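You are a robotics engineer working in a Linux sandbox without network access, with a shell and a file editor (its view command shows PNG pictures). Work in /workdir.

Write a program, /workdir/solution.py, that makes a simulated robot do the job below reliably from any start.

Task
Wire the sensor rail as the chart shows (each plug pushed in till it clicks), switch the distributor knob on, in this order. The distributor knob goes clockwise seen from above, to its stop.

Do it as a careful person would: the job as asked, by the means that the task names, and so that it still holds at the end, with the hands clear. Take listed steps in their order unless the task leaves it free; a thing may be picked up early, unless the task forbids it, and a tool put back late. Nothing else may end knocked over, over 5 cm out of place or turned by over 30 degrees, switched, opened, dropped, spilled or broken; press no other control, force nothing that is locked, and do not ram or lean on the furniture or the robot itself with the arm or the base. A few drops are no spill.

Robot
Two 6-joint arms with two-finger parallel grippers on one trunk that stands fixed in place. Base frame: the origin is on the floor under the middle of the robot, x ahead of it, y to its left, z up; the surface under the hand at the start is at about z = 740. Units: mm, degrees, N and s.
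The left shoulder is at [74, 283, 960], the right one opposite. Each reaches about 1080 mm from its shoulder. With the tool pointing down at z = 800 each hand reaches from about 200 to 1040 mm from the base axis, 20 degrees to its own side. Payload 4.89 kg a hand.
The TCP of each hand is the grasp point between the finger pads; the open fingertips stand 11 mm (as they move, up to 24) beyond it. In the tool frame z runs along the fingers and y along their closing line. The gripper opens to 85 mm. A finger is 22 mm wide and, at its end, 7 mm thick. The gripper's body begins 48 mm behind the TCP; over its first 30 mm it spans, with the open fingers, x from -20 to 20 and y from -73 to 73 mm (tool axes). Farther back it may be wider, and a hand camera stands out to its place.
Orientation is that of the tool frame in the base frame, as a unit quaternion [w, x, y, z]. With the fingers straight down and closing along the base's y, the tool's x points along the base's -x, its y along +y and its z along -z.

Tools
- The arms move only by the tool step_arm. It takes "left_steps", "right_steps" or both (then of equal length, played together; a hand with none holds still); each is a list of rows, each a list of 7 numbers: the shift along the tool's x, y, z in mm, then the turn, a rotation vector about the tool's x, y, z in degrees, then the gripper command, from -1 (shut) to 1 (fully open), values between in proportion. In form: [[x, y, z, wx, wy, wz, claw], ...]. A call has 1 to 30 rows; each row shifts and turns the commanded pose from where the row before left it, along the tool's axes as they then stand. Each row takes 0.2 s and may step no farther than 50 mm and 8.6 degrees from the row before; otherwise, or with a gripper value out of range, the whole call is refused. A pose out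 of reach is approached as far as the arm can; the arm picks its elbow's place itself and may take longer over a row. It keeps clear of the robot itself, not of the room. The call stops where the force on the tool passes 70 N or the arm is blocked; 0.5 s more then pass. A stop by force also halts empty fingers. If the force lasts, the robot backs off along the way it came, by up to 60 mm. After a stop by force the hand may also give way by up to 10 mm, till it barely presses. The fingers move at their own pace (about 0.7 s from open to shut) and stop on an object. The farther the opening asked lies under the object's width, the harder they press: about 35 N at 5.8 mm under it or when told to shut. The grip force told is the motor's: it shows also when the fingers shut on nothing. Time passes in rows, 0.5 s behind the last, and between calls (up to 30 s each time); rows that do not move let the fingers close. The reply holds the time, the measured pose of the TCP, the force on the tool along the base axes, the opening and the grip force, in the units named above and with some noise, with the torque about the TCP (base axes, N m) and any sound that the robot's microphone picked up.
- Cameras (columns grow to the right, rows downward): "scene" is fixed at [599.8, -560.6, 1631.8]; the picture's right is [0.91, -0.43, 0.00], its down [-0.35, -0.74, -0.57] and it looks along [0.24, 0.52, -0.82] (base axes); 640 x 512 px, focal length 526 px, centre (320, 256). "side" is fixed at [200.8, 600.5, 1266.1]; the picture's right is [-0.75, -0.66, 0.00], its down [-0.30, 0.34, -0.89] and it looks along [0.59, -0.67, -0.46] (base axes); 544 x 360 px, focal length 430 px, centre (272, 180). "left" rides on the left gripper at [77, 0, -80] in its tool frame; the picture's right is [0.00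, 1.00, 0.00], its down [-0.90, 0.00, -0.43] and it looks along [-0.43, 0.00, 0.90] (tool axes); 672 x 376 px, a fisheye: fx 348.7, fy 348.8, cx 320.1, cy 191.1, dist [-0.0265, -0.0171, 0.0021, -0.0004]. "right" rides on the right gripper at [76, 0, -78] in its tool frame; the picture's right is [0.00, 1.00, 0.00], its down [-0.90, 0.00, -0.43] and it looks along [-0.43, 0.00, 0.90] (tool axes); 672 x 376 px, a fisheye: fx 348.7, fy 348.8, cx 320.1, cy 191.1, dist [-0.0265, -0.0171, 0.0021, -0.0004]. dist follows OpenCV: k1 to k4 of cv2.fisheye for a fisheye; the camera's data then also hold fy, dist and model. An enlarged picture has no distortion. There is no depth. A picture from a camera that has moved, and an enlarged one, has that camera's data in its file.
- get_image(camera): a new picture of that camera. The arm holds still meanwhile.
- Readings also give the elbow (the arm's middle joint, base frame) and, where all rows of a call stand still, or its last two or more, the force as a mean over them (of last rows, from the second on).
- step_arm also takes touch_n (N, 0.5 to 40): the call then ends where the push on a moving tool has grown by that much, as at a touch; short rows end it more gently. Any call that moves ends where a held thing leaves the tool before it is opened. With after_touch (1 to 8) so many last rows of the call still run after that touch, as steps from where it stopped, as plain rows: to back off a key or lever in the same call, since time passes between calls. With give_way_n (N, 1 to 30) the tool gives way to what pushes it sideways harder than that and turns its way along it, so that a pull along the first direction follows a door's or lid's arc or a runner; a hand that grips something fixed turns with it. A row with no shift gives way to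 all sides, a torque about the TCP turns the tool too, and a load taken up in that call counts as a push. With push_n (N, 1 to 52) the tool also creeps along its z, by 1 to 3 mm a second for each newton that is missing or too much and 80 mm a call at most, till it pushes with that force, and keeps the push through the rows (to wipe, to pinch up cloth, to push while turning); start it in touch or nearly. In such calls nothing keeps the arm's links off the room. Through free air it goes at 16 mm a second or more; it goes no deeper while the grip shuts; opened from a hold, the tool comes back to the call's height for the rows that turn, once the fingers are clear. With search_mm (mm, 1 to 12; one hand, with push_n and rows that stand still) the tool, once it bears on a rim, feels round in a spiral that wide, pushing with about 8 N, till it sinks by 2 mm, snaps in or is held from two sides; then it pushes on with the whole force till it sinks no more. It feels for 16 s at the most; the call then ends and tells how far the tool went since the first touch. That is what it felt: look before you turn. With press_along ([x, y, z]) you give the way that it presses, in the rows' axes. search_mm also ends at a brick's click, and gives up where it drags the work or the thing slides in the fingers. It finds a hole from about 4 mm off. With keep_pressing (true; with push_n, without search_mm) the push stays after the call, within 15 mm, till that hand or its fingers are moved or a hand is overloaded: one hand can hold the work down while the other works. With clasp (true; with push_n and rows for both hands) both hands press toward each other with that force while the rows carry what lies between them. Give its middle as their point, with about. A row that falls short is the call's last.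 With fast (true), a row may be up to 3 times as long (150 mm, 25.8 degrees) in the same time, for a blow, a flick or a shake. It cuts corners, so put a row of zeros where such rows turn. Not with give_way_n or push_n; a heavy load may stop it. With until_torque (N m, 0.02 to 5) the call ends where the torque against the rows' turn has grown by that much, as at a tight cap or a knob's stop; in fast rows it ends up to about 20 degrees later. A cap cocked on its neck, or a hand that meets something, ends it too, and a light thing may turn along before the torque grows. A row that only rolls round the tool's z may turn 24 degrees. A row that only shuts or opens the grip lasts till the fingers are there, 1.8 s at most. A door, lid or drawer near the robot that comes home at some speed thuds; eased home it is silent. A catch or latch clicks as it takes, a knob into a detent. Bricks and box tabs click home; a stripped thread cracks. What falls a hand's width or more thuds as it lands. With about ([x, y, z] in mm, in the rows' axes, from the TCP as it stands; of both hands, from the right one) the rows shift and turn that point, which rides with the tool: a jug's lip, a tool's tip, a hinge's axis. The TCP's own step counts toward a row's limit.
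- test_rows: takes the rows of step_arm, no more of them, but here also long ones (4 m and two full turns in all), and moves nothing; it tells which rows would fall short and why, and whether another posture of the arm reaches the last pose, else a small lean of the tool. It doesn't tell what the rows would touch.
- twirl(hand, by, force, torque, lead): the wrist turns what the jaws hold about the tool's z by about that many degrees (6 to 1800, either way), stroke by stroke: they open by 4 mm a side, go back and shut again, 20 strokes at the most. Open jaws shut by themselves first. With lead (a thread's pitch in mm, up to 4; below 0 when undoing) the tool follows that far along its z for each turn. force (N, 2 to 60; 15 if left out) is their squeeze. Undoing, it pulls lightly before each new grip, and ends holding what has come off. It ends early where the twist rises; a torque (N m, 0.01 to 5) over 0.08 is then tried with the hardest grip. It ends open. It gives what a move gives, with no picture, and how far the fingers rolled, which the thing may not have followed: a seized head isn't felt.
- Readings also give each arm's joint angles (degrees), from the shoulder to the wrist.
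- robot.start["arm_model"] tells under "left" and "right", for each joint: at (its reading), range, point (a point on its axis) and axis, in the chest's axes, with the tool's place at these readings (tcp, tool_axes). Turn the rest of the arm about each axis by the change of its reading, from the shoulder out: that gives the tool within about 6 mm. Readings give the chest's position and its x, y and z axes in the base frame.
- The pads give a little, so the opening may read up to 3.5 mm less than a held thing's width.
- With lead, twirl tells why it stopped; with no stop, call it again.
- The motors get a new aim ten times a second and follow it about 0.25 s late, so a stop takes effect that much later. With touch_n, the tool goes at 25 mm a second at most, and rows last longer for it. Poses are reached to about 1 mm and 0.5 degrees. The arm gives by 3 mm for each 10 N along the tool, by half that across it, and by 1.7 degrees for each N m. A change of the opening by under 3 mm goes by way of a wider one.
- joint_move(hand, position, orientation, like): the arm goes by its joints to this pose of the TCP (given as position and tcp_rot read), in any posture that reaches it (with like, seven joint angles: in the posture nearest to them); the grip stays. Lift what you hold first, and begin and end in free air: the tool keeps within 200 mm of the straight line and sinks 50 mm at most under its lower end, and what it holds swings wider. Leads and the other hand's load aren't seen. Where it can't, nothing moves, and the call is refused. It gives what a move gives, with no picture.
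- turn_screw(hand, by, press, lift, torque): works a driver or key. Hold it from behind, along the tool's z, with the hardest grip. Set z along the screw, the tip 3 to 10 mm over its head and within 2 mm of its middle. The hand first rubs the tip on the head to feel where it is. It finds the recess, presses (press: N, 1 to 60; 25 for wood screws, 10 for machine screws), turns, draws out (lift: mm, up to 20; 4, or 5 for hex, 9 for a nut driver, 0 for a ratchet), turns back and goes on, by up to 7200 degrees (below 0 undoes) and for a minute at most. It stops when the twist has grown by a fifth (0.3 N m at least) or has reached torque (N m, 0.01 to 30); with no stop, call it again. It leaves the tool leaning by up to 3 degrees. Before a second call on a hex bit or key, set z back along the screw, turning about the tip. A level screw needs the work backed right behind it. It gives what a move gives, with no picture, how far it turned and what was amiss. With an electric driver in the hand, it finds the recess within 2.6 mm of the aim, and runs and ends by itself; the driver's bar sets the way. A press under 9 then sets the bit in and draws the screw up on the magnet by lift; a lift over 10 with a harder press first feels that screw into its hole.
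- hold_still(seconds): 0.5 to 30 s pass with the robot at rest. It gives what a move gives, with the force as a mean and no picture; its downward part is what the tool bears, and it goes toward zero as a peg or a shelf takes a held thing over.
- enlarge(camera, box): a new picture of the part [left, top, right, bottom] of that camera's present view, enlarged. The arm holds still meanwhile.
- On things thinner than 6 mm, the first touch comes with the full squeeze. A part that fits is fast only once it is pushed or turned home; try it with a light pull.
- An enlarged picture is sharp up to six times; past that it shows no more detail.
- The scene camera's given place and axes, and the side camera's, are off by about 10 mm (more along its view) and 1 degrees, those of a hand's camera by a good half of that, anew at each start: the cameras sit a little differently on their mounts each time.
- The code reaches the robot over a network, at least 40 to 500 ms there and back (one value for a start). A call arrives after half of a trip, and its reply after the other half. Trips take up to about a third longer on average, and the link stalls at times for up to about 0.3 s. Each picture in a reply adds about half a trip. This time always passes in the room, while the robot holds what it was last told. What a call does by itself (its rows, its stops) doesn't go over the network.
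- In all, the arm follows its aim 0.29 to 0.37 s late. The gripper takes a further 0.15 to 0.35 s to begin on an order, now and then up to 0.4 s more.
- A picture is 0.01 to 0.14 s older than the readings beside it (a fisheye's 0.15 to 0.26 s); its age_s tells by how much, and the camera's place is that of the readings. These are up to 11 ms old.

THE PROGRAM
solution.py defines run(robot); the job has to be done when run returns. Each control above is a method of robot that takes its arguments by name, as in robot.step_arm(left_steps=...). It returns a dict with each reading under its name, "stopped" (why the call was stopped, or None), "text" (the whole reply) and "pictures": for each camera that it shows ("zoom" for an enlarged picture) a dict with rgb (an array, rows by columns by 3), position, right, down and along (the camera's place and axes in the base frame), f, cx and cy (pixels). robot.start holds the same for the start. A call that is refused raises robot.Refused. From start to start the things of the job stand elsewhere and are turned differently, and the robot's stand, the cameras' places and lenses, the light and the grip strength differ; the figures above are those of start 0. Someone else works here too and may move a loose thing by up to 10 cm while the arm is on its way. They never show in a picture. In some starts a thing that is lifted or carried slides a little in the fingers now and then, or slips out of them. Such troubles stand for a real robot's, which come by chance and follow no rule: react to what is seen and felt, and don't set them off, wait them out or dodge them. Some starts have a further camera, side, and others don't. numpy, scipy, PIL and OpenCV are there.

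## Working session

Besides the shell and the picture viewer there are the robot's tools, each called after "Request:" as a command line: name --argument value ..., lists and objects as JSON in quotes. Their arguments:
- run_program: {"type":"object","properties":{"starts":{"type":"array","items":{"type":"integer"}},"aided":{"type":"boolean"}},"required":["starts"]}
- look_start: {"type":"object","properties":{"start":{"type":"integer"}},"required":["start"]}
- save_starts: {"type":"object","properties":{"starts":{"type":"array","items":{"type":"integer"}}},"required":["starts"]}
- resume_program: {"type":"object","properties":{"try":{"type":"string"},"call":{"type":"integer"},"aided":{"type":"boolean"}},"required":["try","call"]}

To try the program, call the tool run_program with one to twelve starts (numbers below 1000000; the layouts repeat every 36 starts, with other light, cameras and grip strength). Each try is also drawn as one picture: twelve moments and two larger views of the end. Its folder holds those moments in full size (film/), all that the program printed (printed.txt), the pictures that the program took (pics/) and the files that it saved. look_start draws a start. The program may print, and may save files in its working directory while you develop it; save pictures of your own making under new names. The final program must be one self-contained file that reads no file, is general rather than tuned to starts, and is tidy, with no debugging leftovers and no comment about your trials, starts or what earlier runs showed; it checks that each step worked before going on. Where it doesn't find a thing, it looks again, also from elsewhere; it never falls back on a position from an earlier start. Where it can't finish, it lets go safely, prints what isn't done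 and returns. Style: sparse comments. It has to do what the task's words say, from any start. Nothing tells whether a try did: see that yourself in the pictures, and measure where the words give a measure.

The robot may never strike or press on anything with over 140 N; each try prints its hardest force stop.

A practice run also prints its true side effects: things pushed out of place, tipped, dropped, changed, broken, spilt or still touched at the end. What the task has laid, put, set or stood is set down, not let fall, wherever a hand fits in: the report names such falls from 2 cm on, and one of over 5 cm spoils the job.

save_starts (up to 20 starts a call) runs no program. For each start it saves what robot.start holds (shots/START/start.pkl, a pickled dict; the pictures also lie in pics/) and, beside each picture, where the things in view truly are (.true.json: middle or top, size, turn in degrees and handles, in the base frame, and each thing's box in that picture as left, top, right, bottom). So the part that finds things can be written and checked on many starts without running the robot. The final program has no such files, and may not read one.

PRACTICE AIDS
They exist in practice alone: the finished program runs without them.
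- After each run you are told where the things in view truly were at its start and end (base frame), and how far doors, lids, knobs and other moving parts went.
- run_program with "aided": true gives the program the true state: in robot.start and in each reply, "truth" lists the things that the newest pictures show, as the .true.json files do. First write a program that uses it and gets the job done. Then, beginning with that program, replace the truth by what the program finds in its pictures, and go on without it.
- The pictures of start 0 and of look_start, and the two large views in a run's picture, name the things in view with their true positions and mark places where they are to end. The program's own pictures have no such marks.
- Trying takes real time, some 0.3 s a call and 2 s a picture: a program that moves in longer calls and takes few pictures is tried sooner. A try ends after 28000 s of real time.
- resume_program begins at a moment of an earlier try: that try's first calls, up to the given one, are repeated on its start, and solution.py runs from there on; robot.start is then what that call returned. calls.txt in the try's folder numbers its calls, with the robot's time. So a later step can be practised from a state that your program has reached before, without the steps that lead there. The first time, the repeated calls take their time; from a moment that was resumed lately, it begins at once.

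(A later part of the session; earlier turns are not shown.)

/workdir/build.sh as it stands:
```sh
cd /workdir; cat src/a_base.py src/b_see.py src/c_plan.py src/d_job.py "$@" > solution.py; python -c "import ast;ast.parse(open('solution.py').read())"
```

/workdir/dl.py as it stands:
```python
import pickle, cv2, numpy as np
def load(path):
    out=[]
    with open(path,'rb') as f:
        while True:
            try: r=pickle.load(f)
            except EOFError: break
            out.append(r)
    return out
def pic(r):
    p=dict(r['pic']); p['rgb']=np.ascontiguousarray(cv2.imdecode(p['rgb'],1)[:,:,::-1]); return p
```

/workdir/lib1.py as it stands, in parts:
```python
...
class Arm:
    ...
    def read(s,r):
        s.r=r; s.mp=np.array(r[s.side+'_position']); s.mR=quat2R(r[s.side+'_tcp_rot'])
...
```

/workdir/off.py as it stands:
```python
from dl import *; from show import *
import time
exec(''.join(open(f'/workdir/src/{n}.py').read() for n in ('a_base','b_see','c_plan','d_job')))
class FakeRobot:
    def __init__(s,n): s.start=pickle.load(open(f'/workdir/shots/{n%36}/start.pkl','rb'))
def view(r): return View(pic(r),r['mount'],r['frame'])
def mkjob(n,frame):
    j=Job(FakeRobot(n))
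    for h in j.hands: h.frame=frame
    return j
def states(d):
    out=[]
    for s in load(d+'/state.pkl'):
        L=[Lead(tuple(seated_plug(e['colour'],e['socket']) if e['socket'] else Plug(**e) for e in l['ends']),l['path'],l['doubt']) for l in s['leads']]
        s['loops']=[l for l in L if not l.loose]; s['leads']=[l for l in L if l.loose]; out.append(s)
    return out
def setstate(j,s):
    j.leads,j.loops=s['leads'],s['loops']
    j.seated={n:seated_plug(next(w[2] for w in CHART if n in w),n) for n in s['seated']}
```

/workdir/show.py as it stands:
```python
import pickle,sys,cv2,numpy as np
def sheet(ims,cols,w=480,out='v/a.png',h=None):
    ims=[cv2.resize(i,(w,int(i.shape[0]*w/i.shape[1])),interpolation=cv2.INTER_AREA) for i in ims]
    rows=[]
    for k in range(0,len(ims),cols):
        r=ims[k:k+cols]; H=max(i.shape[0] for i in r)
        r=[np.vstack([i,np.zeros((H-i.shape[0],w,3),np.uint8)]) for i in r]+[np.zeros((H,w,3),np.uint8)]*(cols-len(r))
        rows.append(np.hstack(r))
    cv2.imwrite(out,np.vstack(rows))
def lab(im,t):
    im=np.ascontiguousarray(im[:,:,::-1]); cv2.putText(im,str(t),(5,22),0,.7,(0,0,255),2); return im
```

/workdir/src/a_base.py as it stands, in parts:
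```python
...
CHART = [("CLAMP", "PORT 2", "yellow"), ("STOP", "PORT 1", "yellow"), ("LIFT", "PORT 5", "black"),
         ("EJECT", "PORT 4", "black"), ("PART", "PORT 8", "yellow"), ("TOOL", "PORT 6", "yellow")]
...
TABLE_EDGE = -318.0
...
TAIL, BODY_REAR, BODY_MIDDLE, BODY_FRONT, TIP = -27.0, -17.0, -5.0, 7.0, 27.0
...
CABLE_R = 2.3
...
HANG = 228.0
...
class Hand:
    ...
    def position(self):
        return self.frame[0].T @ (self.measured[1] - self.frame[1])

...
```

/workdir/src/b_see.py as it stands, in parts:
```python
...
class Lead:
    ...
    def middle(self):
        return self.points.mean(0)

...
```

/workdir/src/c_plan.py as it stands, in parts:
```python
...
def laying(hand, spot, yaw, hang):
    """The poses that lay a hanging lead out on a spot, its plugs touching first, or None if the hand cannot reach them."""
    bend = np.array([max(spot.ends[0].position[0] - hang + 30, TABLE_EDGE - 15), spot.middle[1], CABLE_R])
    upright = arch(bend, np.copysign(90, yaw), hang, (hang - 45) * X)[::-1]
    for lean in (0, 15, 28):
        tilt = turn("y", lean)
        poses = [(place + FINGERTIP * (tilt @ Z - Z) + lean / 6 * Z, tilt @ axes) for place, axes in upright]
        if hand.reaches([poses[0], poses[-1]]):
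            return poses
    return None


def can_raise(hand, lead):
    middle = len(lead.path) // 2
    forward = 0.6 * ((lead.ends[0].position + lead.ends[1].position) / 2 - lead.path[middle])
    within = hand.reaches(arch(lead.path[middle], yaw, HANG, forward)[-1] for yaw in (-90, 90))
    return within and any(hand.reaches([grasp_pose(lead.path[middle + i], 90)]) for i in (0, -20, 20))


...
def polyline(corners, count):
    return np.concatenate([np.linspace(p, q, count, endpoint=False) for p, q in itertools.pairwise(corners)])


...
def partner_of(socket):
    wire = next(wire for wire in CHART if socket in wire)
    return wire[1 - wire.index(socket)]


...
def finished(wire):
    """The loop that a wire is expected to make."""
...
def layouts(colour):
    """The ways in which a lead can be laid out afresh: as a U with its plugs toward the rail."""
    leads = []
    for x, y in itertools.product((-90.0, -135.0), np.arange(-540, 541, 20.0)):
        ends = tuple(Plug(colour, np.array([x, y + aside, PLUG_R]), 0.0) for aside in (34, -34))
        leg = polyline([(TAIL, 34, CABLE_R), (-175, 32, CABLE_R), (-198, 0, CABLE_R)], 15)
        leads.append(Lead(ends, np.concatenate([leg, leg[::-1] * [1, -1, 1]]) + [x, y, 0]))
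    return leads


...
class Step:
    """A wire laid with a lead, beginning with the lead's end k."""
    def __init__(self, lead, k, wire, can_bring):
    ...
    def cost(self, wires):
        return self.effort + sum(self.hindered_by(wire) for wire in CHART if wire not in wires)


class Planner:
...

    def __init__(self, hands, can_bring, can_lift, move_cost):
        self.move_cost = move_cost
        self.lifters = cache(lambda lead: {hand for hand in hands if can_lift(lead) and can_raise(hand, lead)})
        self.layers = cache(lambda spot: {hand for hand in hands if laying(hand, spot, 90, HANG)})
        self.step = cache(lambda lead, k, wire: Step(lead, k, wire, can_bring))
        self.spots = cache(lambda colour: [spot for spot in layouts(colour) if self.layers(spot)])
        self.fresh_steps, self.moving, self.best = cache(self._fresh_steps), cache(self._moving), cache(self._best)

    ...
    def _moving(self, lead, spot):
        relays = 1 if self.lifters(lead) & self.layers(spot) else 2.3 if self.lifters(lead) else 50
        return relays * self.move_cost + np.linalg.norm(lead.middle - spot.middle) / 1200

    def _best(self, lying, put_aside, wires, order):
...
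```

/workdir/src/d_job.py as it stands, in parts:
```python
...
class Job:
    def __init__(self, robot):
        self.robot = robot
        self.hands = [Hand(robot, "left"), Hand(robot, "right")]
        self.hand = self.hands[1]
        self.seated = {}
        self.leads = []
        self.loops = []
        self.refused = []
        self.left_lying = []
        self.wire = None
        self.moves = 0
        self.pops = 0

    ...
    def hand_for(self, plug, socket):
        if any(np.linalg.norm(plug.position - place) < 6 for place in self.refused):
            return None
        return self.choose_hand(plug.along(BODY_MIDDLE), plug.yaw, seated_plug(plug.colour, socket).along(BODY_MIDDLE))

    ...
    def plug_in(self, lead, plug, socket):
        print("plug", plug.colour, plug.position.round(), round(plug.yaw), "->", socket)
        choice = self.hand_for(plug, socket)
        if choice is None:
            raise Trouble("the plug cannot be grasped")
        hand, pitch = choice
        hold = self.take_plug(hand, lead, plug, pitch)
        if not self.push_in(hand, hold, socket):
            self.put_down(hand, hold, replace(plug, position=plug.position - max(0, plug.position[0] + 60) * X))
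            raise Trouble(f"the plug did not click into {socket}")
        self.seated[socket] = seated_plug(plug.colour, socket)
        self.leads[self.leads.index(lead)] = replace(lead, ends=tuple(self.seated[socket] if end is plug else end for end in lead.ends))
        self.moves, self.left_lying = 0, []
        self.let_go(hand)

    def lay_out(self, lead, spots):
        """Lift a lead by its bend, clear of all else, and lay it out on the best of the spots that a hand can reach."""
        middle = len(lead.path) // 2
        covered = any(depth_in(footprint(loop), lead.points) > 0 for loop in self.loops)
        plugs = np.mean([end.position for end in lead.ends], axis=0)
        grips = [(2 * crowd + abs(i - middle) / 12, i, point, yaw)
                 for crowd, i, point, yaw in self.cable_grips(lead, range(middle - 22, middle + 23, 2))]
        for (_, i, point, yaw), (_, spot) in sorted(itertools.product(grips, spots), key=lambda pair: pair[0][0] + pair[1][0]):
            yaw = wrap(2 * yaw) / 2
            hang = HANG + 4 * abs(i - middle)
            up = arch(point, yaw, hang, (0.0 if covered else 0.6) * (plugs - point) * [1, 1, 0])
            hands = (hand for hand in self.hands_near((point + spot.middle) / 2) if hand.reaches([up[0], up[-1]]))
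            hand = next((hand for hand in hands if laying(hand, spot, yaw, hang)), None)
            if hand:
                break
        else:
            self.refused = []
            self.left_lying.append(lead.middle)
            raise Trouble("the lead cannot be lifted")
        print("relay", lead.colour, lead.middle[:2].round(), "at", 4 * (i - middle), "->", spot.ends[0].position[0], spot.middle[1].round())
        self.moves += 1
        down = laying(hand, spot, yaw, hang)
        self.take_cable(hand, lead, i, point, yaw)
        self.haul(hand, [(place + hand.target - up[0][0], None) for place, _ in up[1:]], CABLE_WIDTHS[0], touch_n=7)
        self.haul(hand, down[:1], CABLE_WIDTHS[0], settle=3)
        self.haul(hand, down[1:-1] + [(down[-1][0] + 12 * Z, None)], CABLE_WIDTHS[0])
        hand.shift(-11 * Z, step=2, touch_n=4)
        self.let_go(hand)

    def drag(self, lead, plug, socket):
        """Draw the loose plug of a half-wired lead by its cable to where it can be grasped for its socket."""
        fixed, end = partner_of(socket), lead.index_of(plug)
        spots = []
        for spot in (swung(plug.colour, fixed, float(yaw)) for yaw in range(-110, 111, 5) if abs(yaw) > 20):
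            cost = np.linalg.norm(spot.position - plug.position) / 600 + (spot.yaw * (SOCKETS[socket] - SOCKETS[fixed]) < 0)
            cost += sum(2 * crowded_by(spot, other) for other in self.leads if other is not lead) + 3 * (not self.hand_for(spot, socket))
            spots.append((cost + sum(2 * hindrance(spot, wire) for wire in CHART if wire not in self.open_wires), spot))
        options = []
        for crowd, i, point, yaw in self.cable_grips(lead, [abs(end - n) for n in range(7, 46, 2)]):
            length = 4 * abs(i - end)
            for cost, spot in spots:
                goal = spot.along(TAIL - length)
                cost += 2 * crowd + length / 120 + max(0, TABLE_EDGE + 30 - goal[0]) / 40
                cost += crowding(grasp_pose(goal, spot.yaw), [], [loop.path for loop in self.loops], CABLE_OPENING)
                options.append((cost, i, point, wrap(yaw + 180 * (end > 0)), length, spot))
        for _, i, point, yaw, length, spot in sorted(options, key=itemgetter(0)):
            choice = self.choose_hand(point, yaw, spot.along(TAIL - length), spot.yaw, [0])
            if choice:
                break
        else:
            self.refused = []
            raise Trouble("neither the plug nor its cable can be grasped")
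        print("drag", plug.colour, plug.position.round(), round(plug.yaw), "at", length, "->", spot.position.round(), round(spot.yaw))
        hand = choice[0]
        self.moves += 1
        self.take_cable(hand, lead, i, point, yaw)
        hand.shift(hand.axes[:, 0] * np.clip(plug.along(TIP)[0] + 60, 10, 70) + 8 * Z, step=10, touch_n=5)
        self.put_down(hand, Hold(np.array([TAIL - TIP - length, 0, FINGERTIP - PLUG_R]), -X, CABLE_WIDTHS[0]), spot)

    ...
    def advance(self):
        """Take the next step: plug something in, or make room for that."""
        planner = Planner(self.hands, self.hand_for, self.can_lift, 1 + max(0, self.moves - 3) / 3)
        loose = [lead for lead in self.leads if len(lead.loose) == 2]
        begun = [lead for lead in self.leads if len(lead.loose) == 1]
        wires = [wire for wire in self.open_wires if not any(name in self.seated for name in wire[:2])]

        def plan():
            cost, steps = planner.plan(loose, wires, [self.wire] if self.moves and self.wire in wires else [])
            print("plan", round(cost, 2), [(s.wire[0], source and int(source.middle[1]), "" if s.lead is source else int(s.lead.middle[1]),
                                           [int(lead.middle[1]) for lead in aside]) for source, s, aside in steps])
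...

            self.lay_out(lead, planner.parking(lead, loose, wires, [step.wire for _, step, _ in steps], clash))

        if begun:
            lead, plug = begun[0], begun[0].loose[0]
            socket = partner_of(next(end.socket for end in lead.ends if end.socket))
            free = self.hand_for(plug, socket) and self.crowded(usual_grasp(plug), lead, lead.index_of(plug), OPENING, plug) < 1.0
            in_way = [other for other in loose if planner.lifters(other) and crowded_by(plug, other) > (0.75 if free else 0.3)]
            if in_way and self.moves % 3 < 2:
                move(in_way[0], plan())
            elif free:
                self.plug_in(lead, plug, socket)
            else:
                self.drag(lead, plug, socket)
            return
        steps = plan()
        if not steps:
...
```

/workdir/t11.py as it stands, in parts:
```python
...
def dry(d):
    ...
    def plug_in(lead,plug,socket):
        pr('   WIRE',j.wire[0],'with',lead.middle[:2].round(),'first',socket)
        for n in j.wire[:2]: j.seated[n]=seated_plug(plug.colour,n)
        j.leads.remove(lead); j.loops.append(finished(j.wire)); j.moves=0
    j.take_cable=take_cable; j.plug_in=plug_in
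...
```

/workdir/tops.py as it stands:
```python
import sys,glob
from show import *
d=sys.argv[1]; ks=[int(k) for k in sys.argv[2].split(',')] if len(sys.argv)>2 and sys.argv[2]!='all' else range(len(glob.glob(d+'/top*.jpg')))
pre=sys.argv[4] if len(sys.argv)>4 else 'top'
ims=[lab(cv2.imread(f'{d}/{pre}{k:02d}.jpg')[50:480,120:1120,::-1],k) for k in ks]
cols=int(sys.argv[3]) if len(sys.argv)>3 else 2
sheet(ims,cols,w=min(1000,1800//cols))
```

View /workdir/v/a.png

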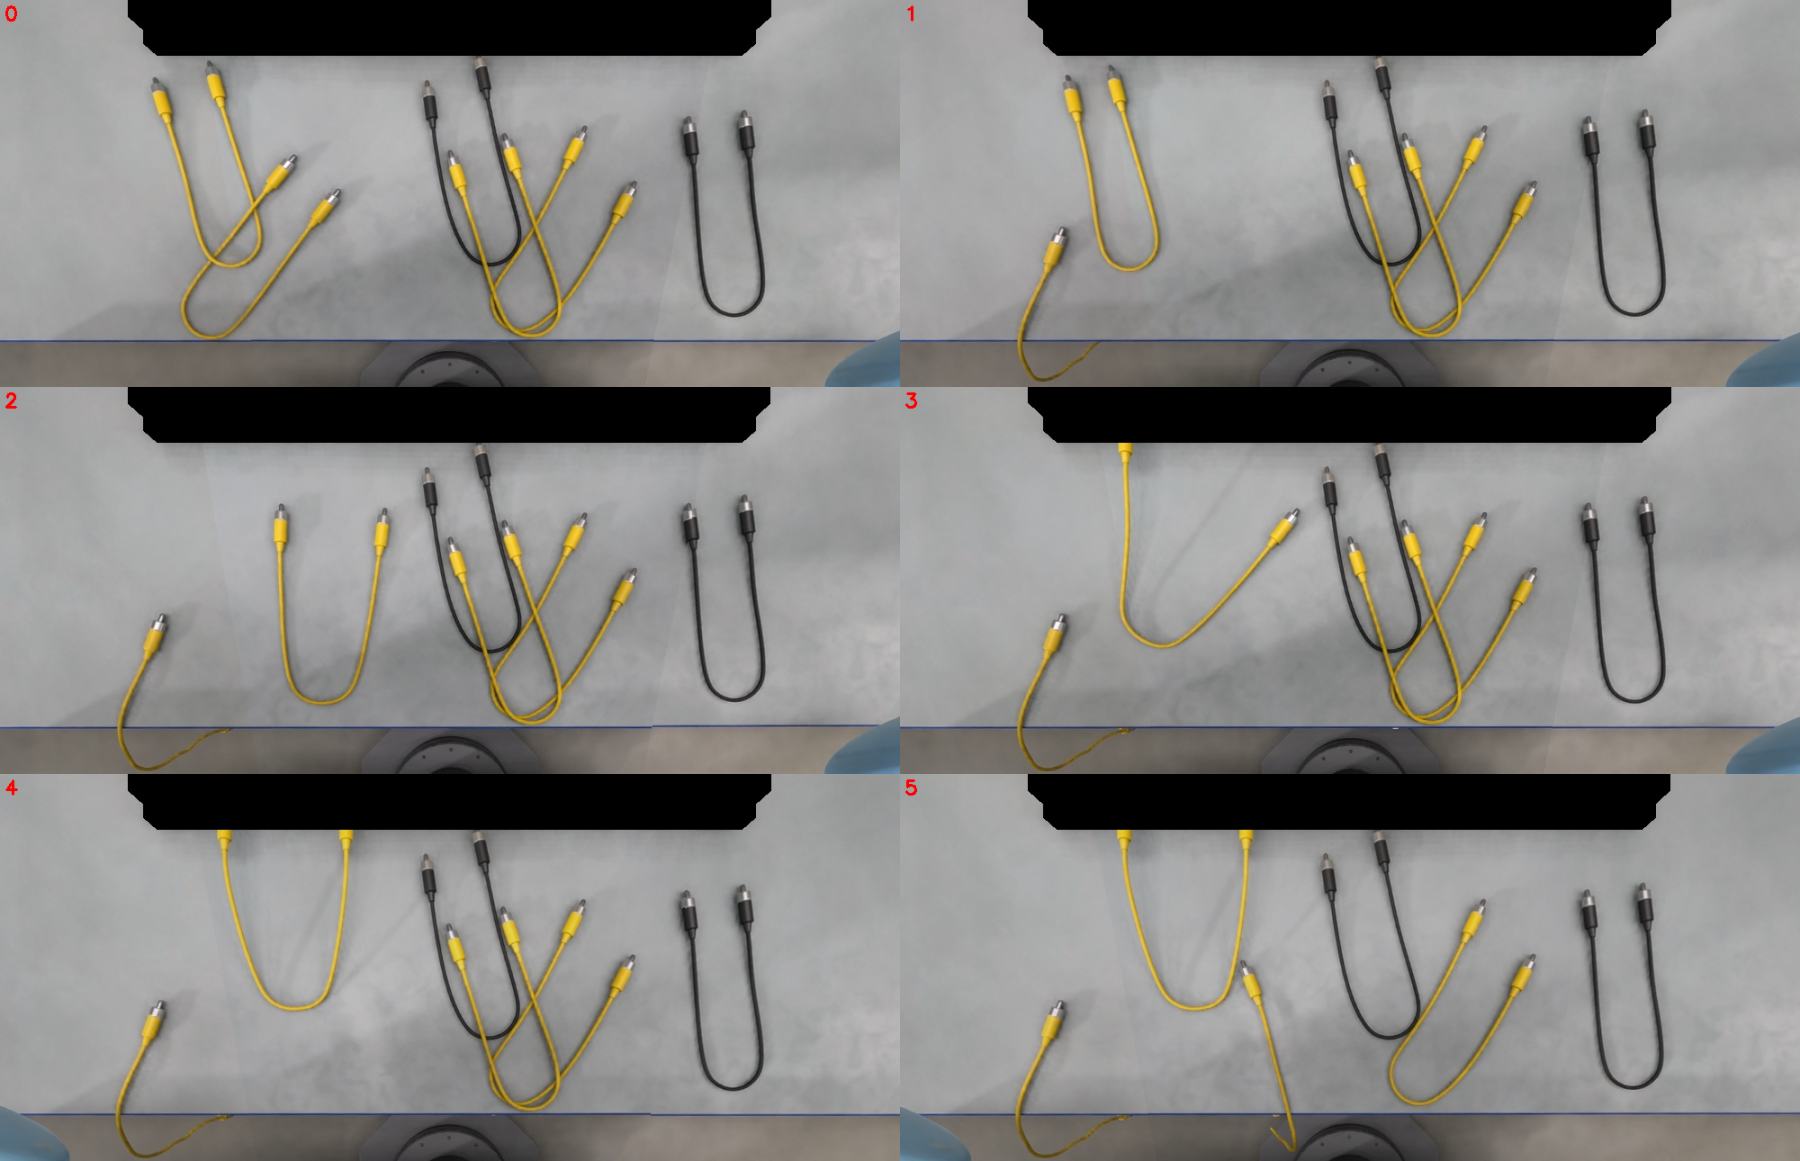

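```bash
cd /workdir; python tops.py runs/014_start0 1,2,5,8,10,11,12,14,15,18,20,22 3 raw; cat > t12.py <<'E'
from off import *
import sys
d=sys.argv[1]; s=int(d.split('start')[1]); S=states(d)
fr=[r for r in load(d+'/log.pkl') if r['tag']=='view_from'][0]['frame']
j=mkjob(s,fr)
for a in sys.argv[2:]:
    n,w=a.split(':'); setstate(j,S[int(n)]); wire=next(x for x in CHART if x[0]==w); wires=j.open_wires
    lead=min((l for l in j.leads if l.colour==wire[2]),key=lambda l:abs(l.middle[1]-finished(wire).middle[1]))
    print(a,[(e.position[:2].round(),round(e.yaw)) for e in lead.ends])
    for k in (0,1):
        st=Step(lead,k,wire,j.hand_for)
        print('  k',k,'effort',round(st.effort,2),'cost',round(st.cost(wires),2),'later',st.later.position.round(),round(st.later.yaw),bool(j.hand_for(st.first,st.socket)),bool(j.hand_for(st.later,partner_of(st.socket))),[round(st.blocked_by(o),1) for o in j.leads if o is not lead])
E
python t12.py runs/014_start0 1:PART 10:EJECT 11:EJECT 14:TOOL 15:TOOL 18:CLAMP 19:CLAMP 20:CLAMP
```

```text
1:PART [(array([-98., -70.]), 24), (array([-90., -82.]), 48)]
  k 0 effort 4.67 cost 4.67 later [-65. -21.   7.] 17 True True [0.0, 0.0, 0.0, 0.0, 0.0]
  k 1 effort 2.68 cost 2.68 later [-73. -70.   7.] 32 True True [0.0, 0.0, 0.0, 0.0, 0.0]
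10:EJECT [(array([-142.,   10.]), 0), (array([-150., -105.]), 0)]
  k 0 effort 0.18 cost 4.0 later [-125. -147.    7.] -45 True True [0.0, 0.0]
  k 1 effort 0.21 cost 3.62 later [-117.   10.    7.] 45 True True [0.0, 0.0]
11:EJECT [(array([-144.,   16.]), 0), (array([-146.,  -88.]), 0)]
  k 0 effort 0.19 cost 4.47 later [-121. -142.    7.] -42 True True [0.0, 0.0]
  k 1 effort 0.21 cost 1.64 later [-119.   16.    7.] 47 True True [0.0, 0.0]
14:TOOL [(array([-106., -214.]), 12), (array([ -96., -350.]), 0)]
  k 0 effort 0.51 cost 4.11 later [ -71. -335.    7.] -48 True True [0.0]
  k 1 effort 0.15 cost 2.42 later [ -81. -185.    7.] 23 True True [0.0]
15:TOOL [(array([ -98., -264.]), -12), (array([-100., -348.]), 0)]
  k 0 effort 0.52 cost 0.52 later [ -75. -335.    7.] -49 True True [0.0]
  k 1 effort 0.99 cost 2.24 later [ -73. -195.    7.] 20 True True [0.0]
18:CLAMP [(array([-96., 323.]), -12), (array([-96., 249.]), 0)]
  k 0 effort 0.6 cost 2.13 later [-71. 198.   7.] -19 True True []
  k 1 effort 0.25 cost 1.34 later [-71. 323.   7.] 43 True True []
19:CLAMP [(array([-94., 346.]), 0), (array([-100.,  247.]), 0)]
  k 0 effort 0.56 cost 1.99 later [-75. 193.   7.] -21 True True []
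  k 1 effort 0.25 cost 1.69 later [-69. 346.   7.] 46 True True []
20:CLAMP [(array([-94., 346.]), 0), (array([-98., 251.]), 0)]
  k 0 effort 0.66 cost 1.91 later [-73. 195.   7.] -20 True True []
  k 1 effort 0.26 cost 1.0 later [-69. 346.   7.] 46 True True []
```

View /workdir/v/a.png

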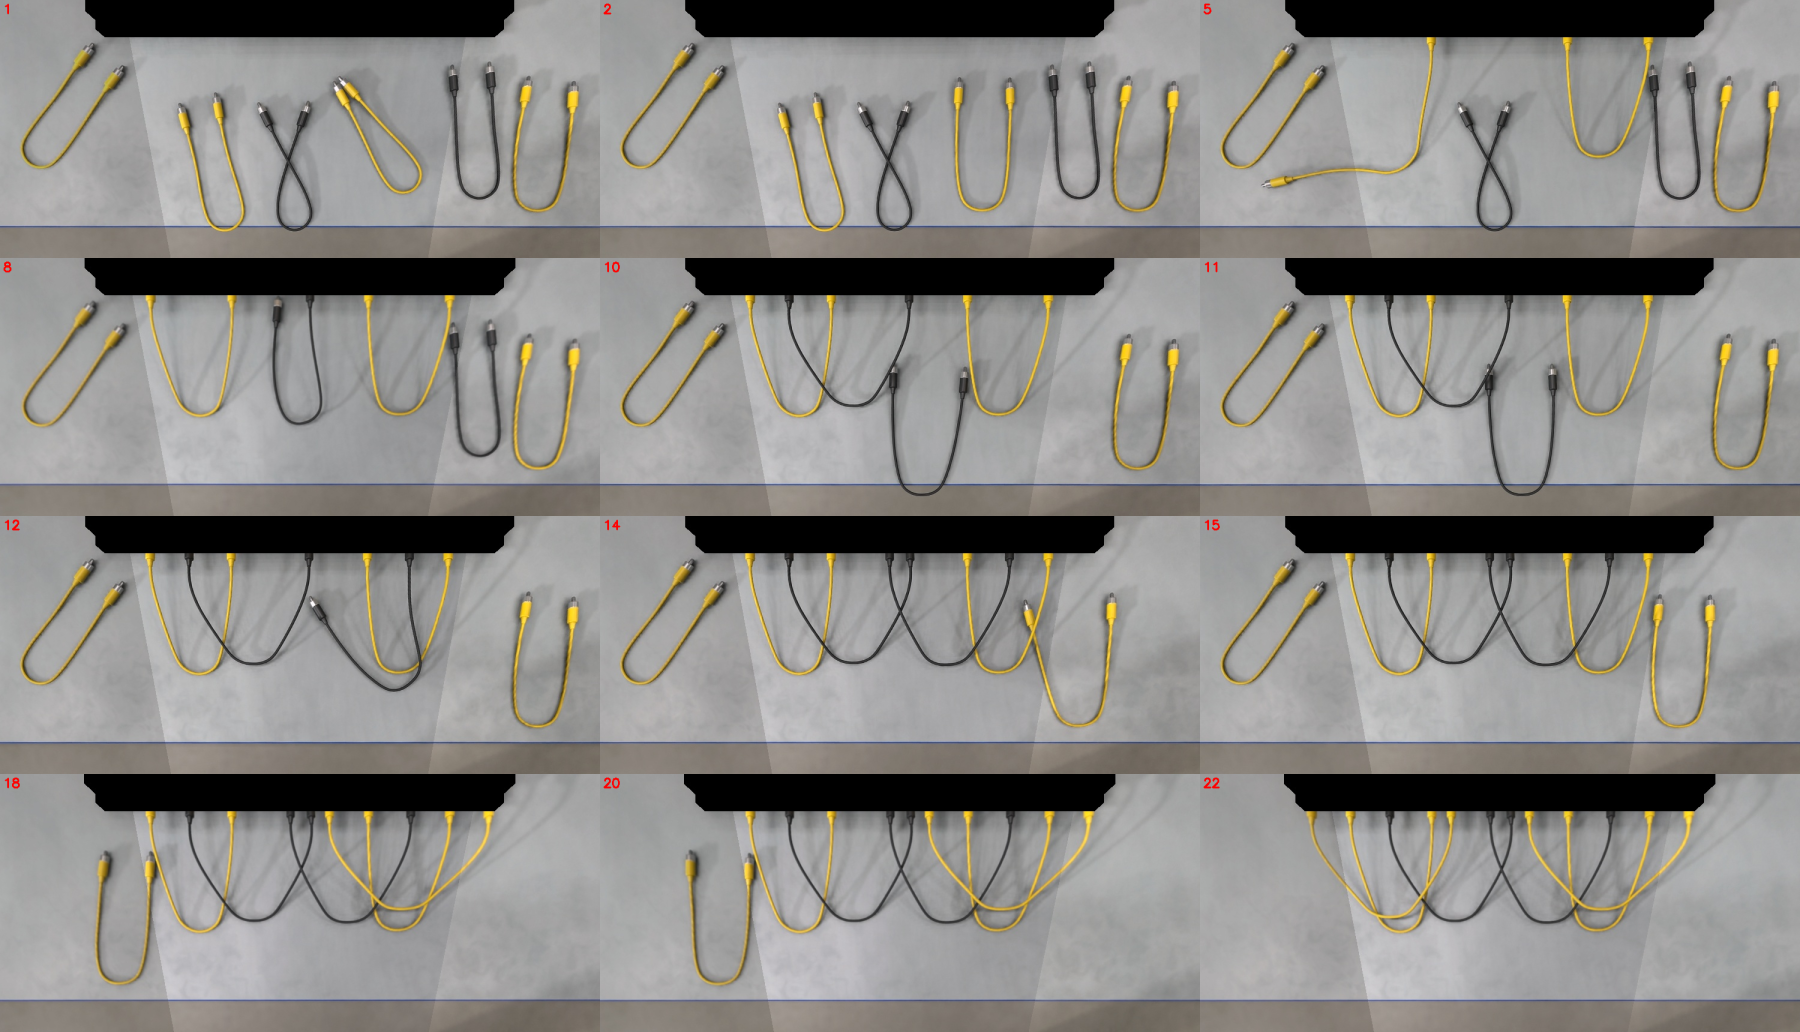

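```bash
cd /workdir; python - <<'E'
p='src/c_plan.py'; s=open(p).read()
s=s.replace("max(spot.ends[0].position[0] - hang + 30, TABLE_EDGE - 15), spot","max(spot.ends[0].position[0] - hang + 30, TABLE_EDGE - 15 + hang - HANG), spot")
s=s.replace("for i in (0, -20, 20))","for i in (0, -10, 10))")
s=s.replace("for aside in (34, -34))\n        leg = polyline([(TAIL, 34, CABLE_R), (-175, 32, CABLE_R), (-198, 0, CABLE_R)], 15)",
 "for aside in (47, -47))\n        leg = polyline([(TAIL, 47, CABLE_R), (-172, 34, CABLE_R), (-195, 0, CABLE_R)], 15)")
s=s.replace('''    def __init__(self, hands, can_bring, can_lift, move_cost):
        self.move_cost = move_cost
''','''    def __init__(self, hands, can_bring, can_lift, tried_spots):
        self.tried_spots = tried_spots
        self.move_cost = 1 + max(0, len(tried_spots) - 3) / 3
''')
s=s.replace('''        return relays * self.move_cost + np.linalg.norm(lead.middle - spot.middle) / 1200
''','''        repeats = sum(np.linalg.norm(tried.middle - spot.middle) < 15 for tried in self.tried_spots)
        return relays * self.move_cost + np.linalg.norm(lead.middle - spot.middle) / 1200 + 0.8 * repeats
''')
open(p,'w').write(s)
p='src/d_job.py'; s=open(p).read()
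s=s.replace("range(middle - 22, middle + 23, 2)","range(middle - 11, middle + 12)")
s=s.replace("        self.moves = 0\n        self.pops","        self.moves = []\n        self.pops")
s=s.replace("self.moves, self.left_lying = 0, []","self.moves, self.left_lying = [], []")
s=s.replace("        self.moves += 1\n        down =","        self.moves.append(spot)\n        down =")
s=s.replace("        hand = choice[0]\n        self.moves += 1\n","        hand = choice[0]\n")
s=s.replace("self.can_lift, 1 + max(0, self.moves - 3) / 3)","self.can_lift, self.moves)")
s=s.replace("if in_way and self.moves % 3 < 2:","if in_way and len(self.moves) < 3:")
open(p,'w').write(s)
E
grep -n "moves" src/d_job.py; sed -i 's/j.moves=0/j.moves=[]; j.left_lying=[]/' t11.py; python t11.py runs/011_start18 > /tmp/a.txt 2>&1 & python t11.py runs/011_start0 | grep -v ^plan; wait; cat /tmp/a.txt
```

```text
27:        self.moves = []
252:        self.moves, self.left_lying = [], []
275:        self.moves.append(spot)
344:        planner = Planner(self.hands, self.hand_for, self.can_lift, self.moves)
350:            cost, steps = planner.plan(loose, wires, [self.wire] if self.moves and self.wire in wires else [])
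368:            if in_way and len(self.moves) < 3:
   WIRE STOP with [-211.  144.] first PORT 1
relay yellow [-250. -108.] at 0 -> -135.0 -400.0
   WIRE PART with [-165. -123.] first PART
relay black [-211.   17.] at 0 -> -90.0 20.0
   WIRE LIFT with [-189.   21.] first PORT 5
relay black [-155. -294.] at 0 -> -135.0 -40.0
   WIRE EJECT with [-234.  -39.] first EJECT
relay yellow [-234. -399.] at 4 -> -135.0 -300.0
   WIRE TOOL with [-234. -299.] first PORT 6
relay yellow [-120.  382.] at 0 -> -90.0 320.0
   WIRE CLAMP with [-189.  321.] first PORT 2
== runs/011_start0 [840. -50. 740.] relays 5 time 27
plan 8.67 [('STOP', 215, '', [266]), ('LIFT', -25, '', [-63]), ('PART', -123, '', []), ('CLAMP', 266, 300, []), ('EJECT', -306, '', []), ('TOOL', -63, -299, [])]
relay yellow [-123.  266.] at 8 -> -90.0 360.0
plan 7.12 [('STOP', 215, '', []), ('LIFT', -25, '', [-63]), ('PART', -123, '', []), ('CLAMP', 360, '', []), ('EJECT', -306, '', []), ('TOOL', -63, -299, [])]
   WIRE STOP with [-218.  215.] first STOP
plan 6.94 [('LIFT', -25, '', [-63]), ('PART', -123, '', []), ('EJECT', -306, '', []), ('TOOL', -63, -299, []), ('CLAMP', 360, '', [])]
!! the lead cannot be lifted
plan 8.63 [('PART', -63, '', [-123, -25]), ('LIFT', -25, 0, []), ('EJECT', -306, '', []), ('TOOL', -123, -299, []), ('CLAMP', 360, '', [])]
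relay black [-122.  -26.] at 44 -> -90.0 80.0
plan 7.43 [('PART', -63, '', [-123]), ('LIFT', 80, 20, []), ('EJECT', -306, '', []), ('TOOL', -123, -299, []), ('CLAMP', 360, '', [])]
!! the lead cannot be lifted
plan 12.53 [('PART', -123, '', []), ('TOOL', -63, '', []), ('LIFT', 80, 20, []), ('CLAMP', 360, '', []), ('EJECT', -306, '', [])]
   WIRE PART with [-204. -124.] first PART
plan 7.23 [('LIFT', 80, 20, [-63]), ('CLAMP', 360, '', []), ('EJECT', -306, '', []), ('TOOL', -63, -299, [])]
relay yellow [-201.  -64.] at 20 -> -90.0 -400.0
plan 6.59 [('LIFT', 80, 20, []), ('CLAMP', 360, '', []), ('EJECT', -306, '', []), ('TOOL', -399, '', [])]
relay black [-189.   81.] at 4 -> -90.0 20.0
plan 5.54 [('LIFT', 20, '', []), ('CLAMP', 360, '', []), ('EJECT', -306, '', []), ('TOOL', -399, '', [])]
   WIRE LIFT with [-189.   21.] first PORT 5
plan 5.41 [('EJECT', -306, '', []), ('CLAMP', 360, '', []), ('TOOL', -399, '', [])]
   WIRE EJECT with [-176. -307.] first PORT 4
plan 3.29 [('TOOL', -399, '', []), ('CLAMP', 360, '', [])]
   WIRE TOOL with [-189. -399.] first PORT 6
plan 1.02 [('CLAMP', 360, '', [])]
   WIRE CLAMP with [-189.  361.] first PORT 2
== runs/011_start18 [540.   0. 739.] relays 6 time 37
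```

```bash
cd /workdir; ./build.sh src/dev.py
```

```text
(no output)
```

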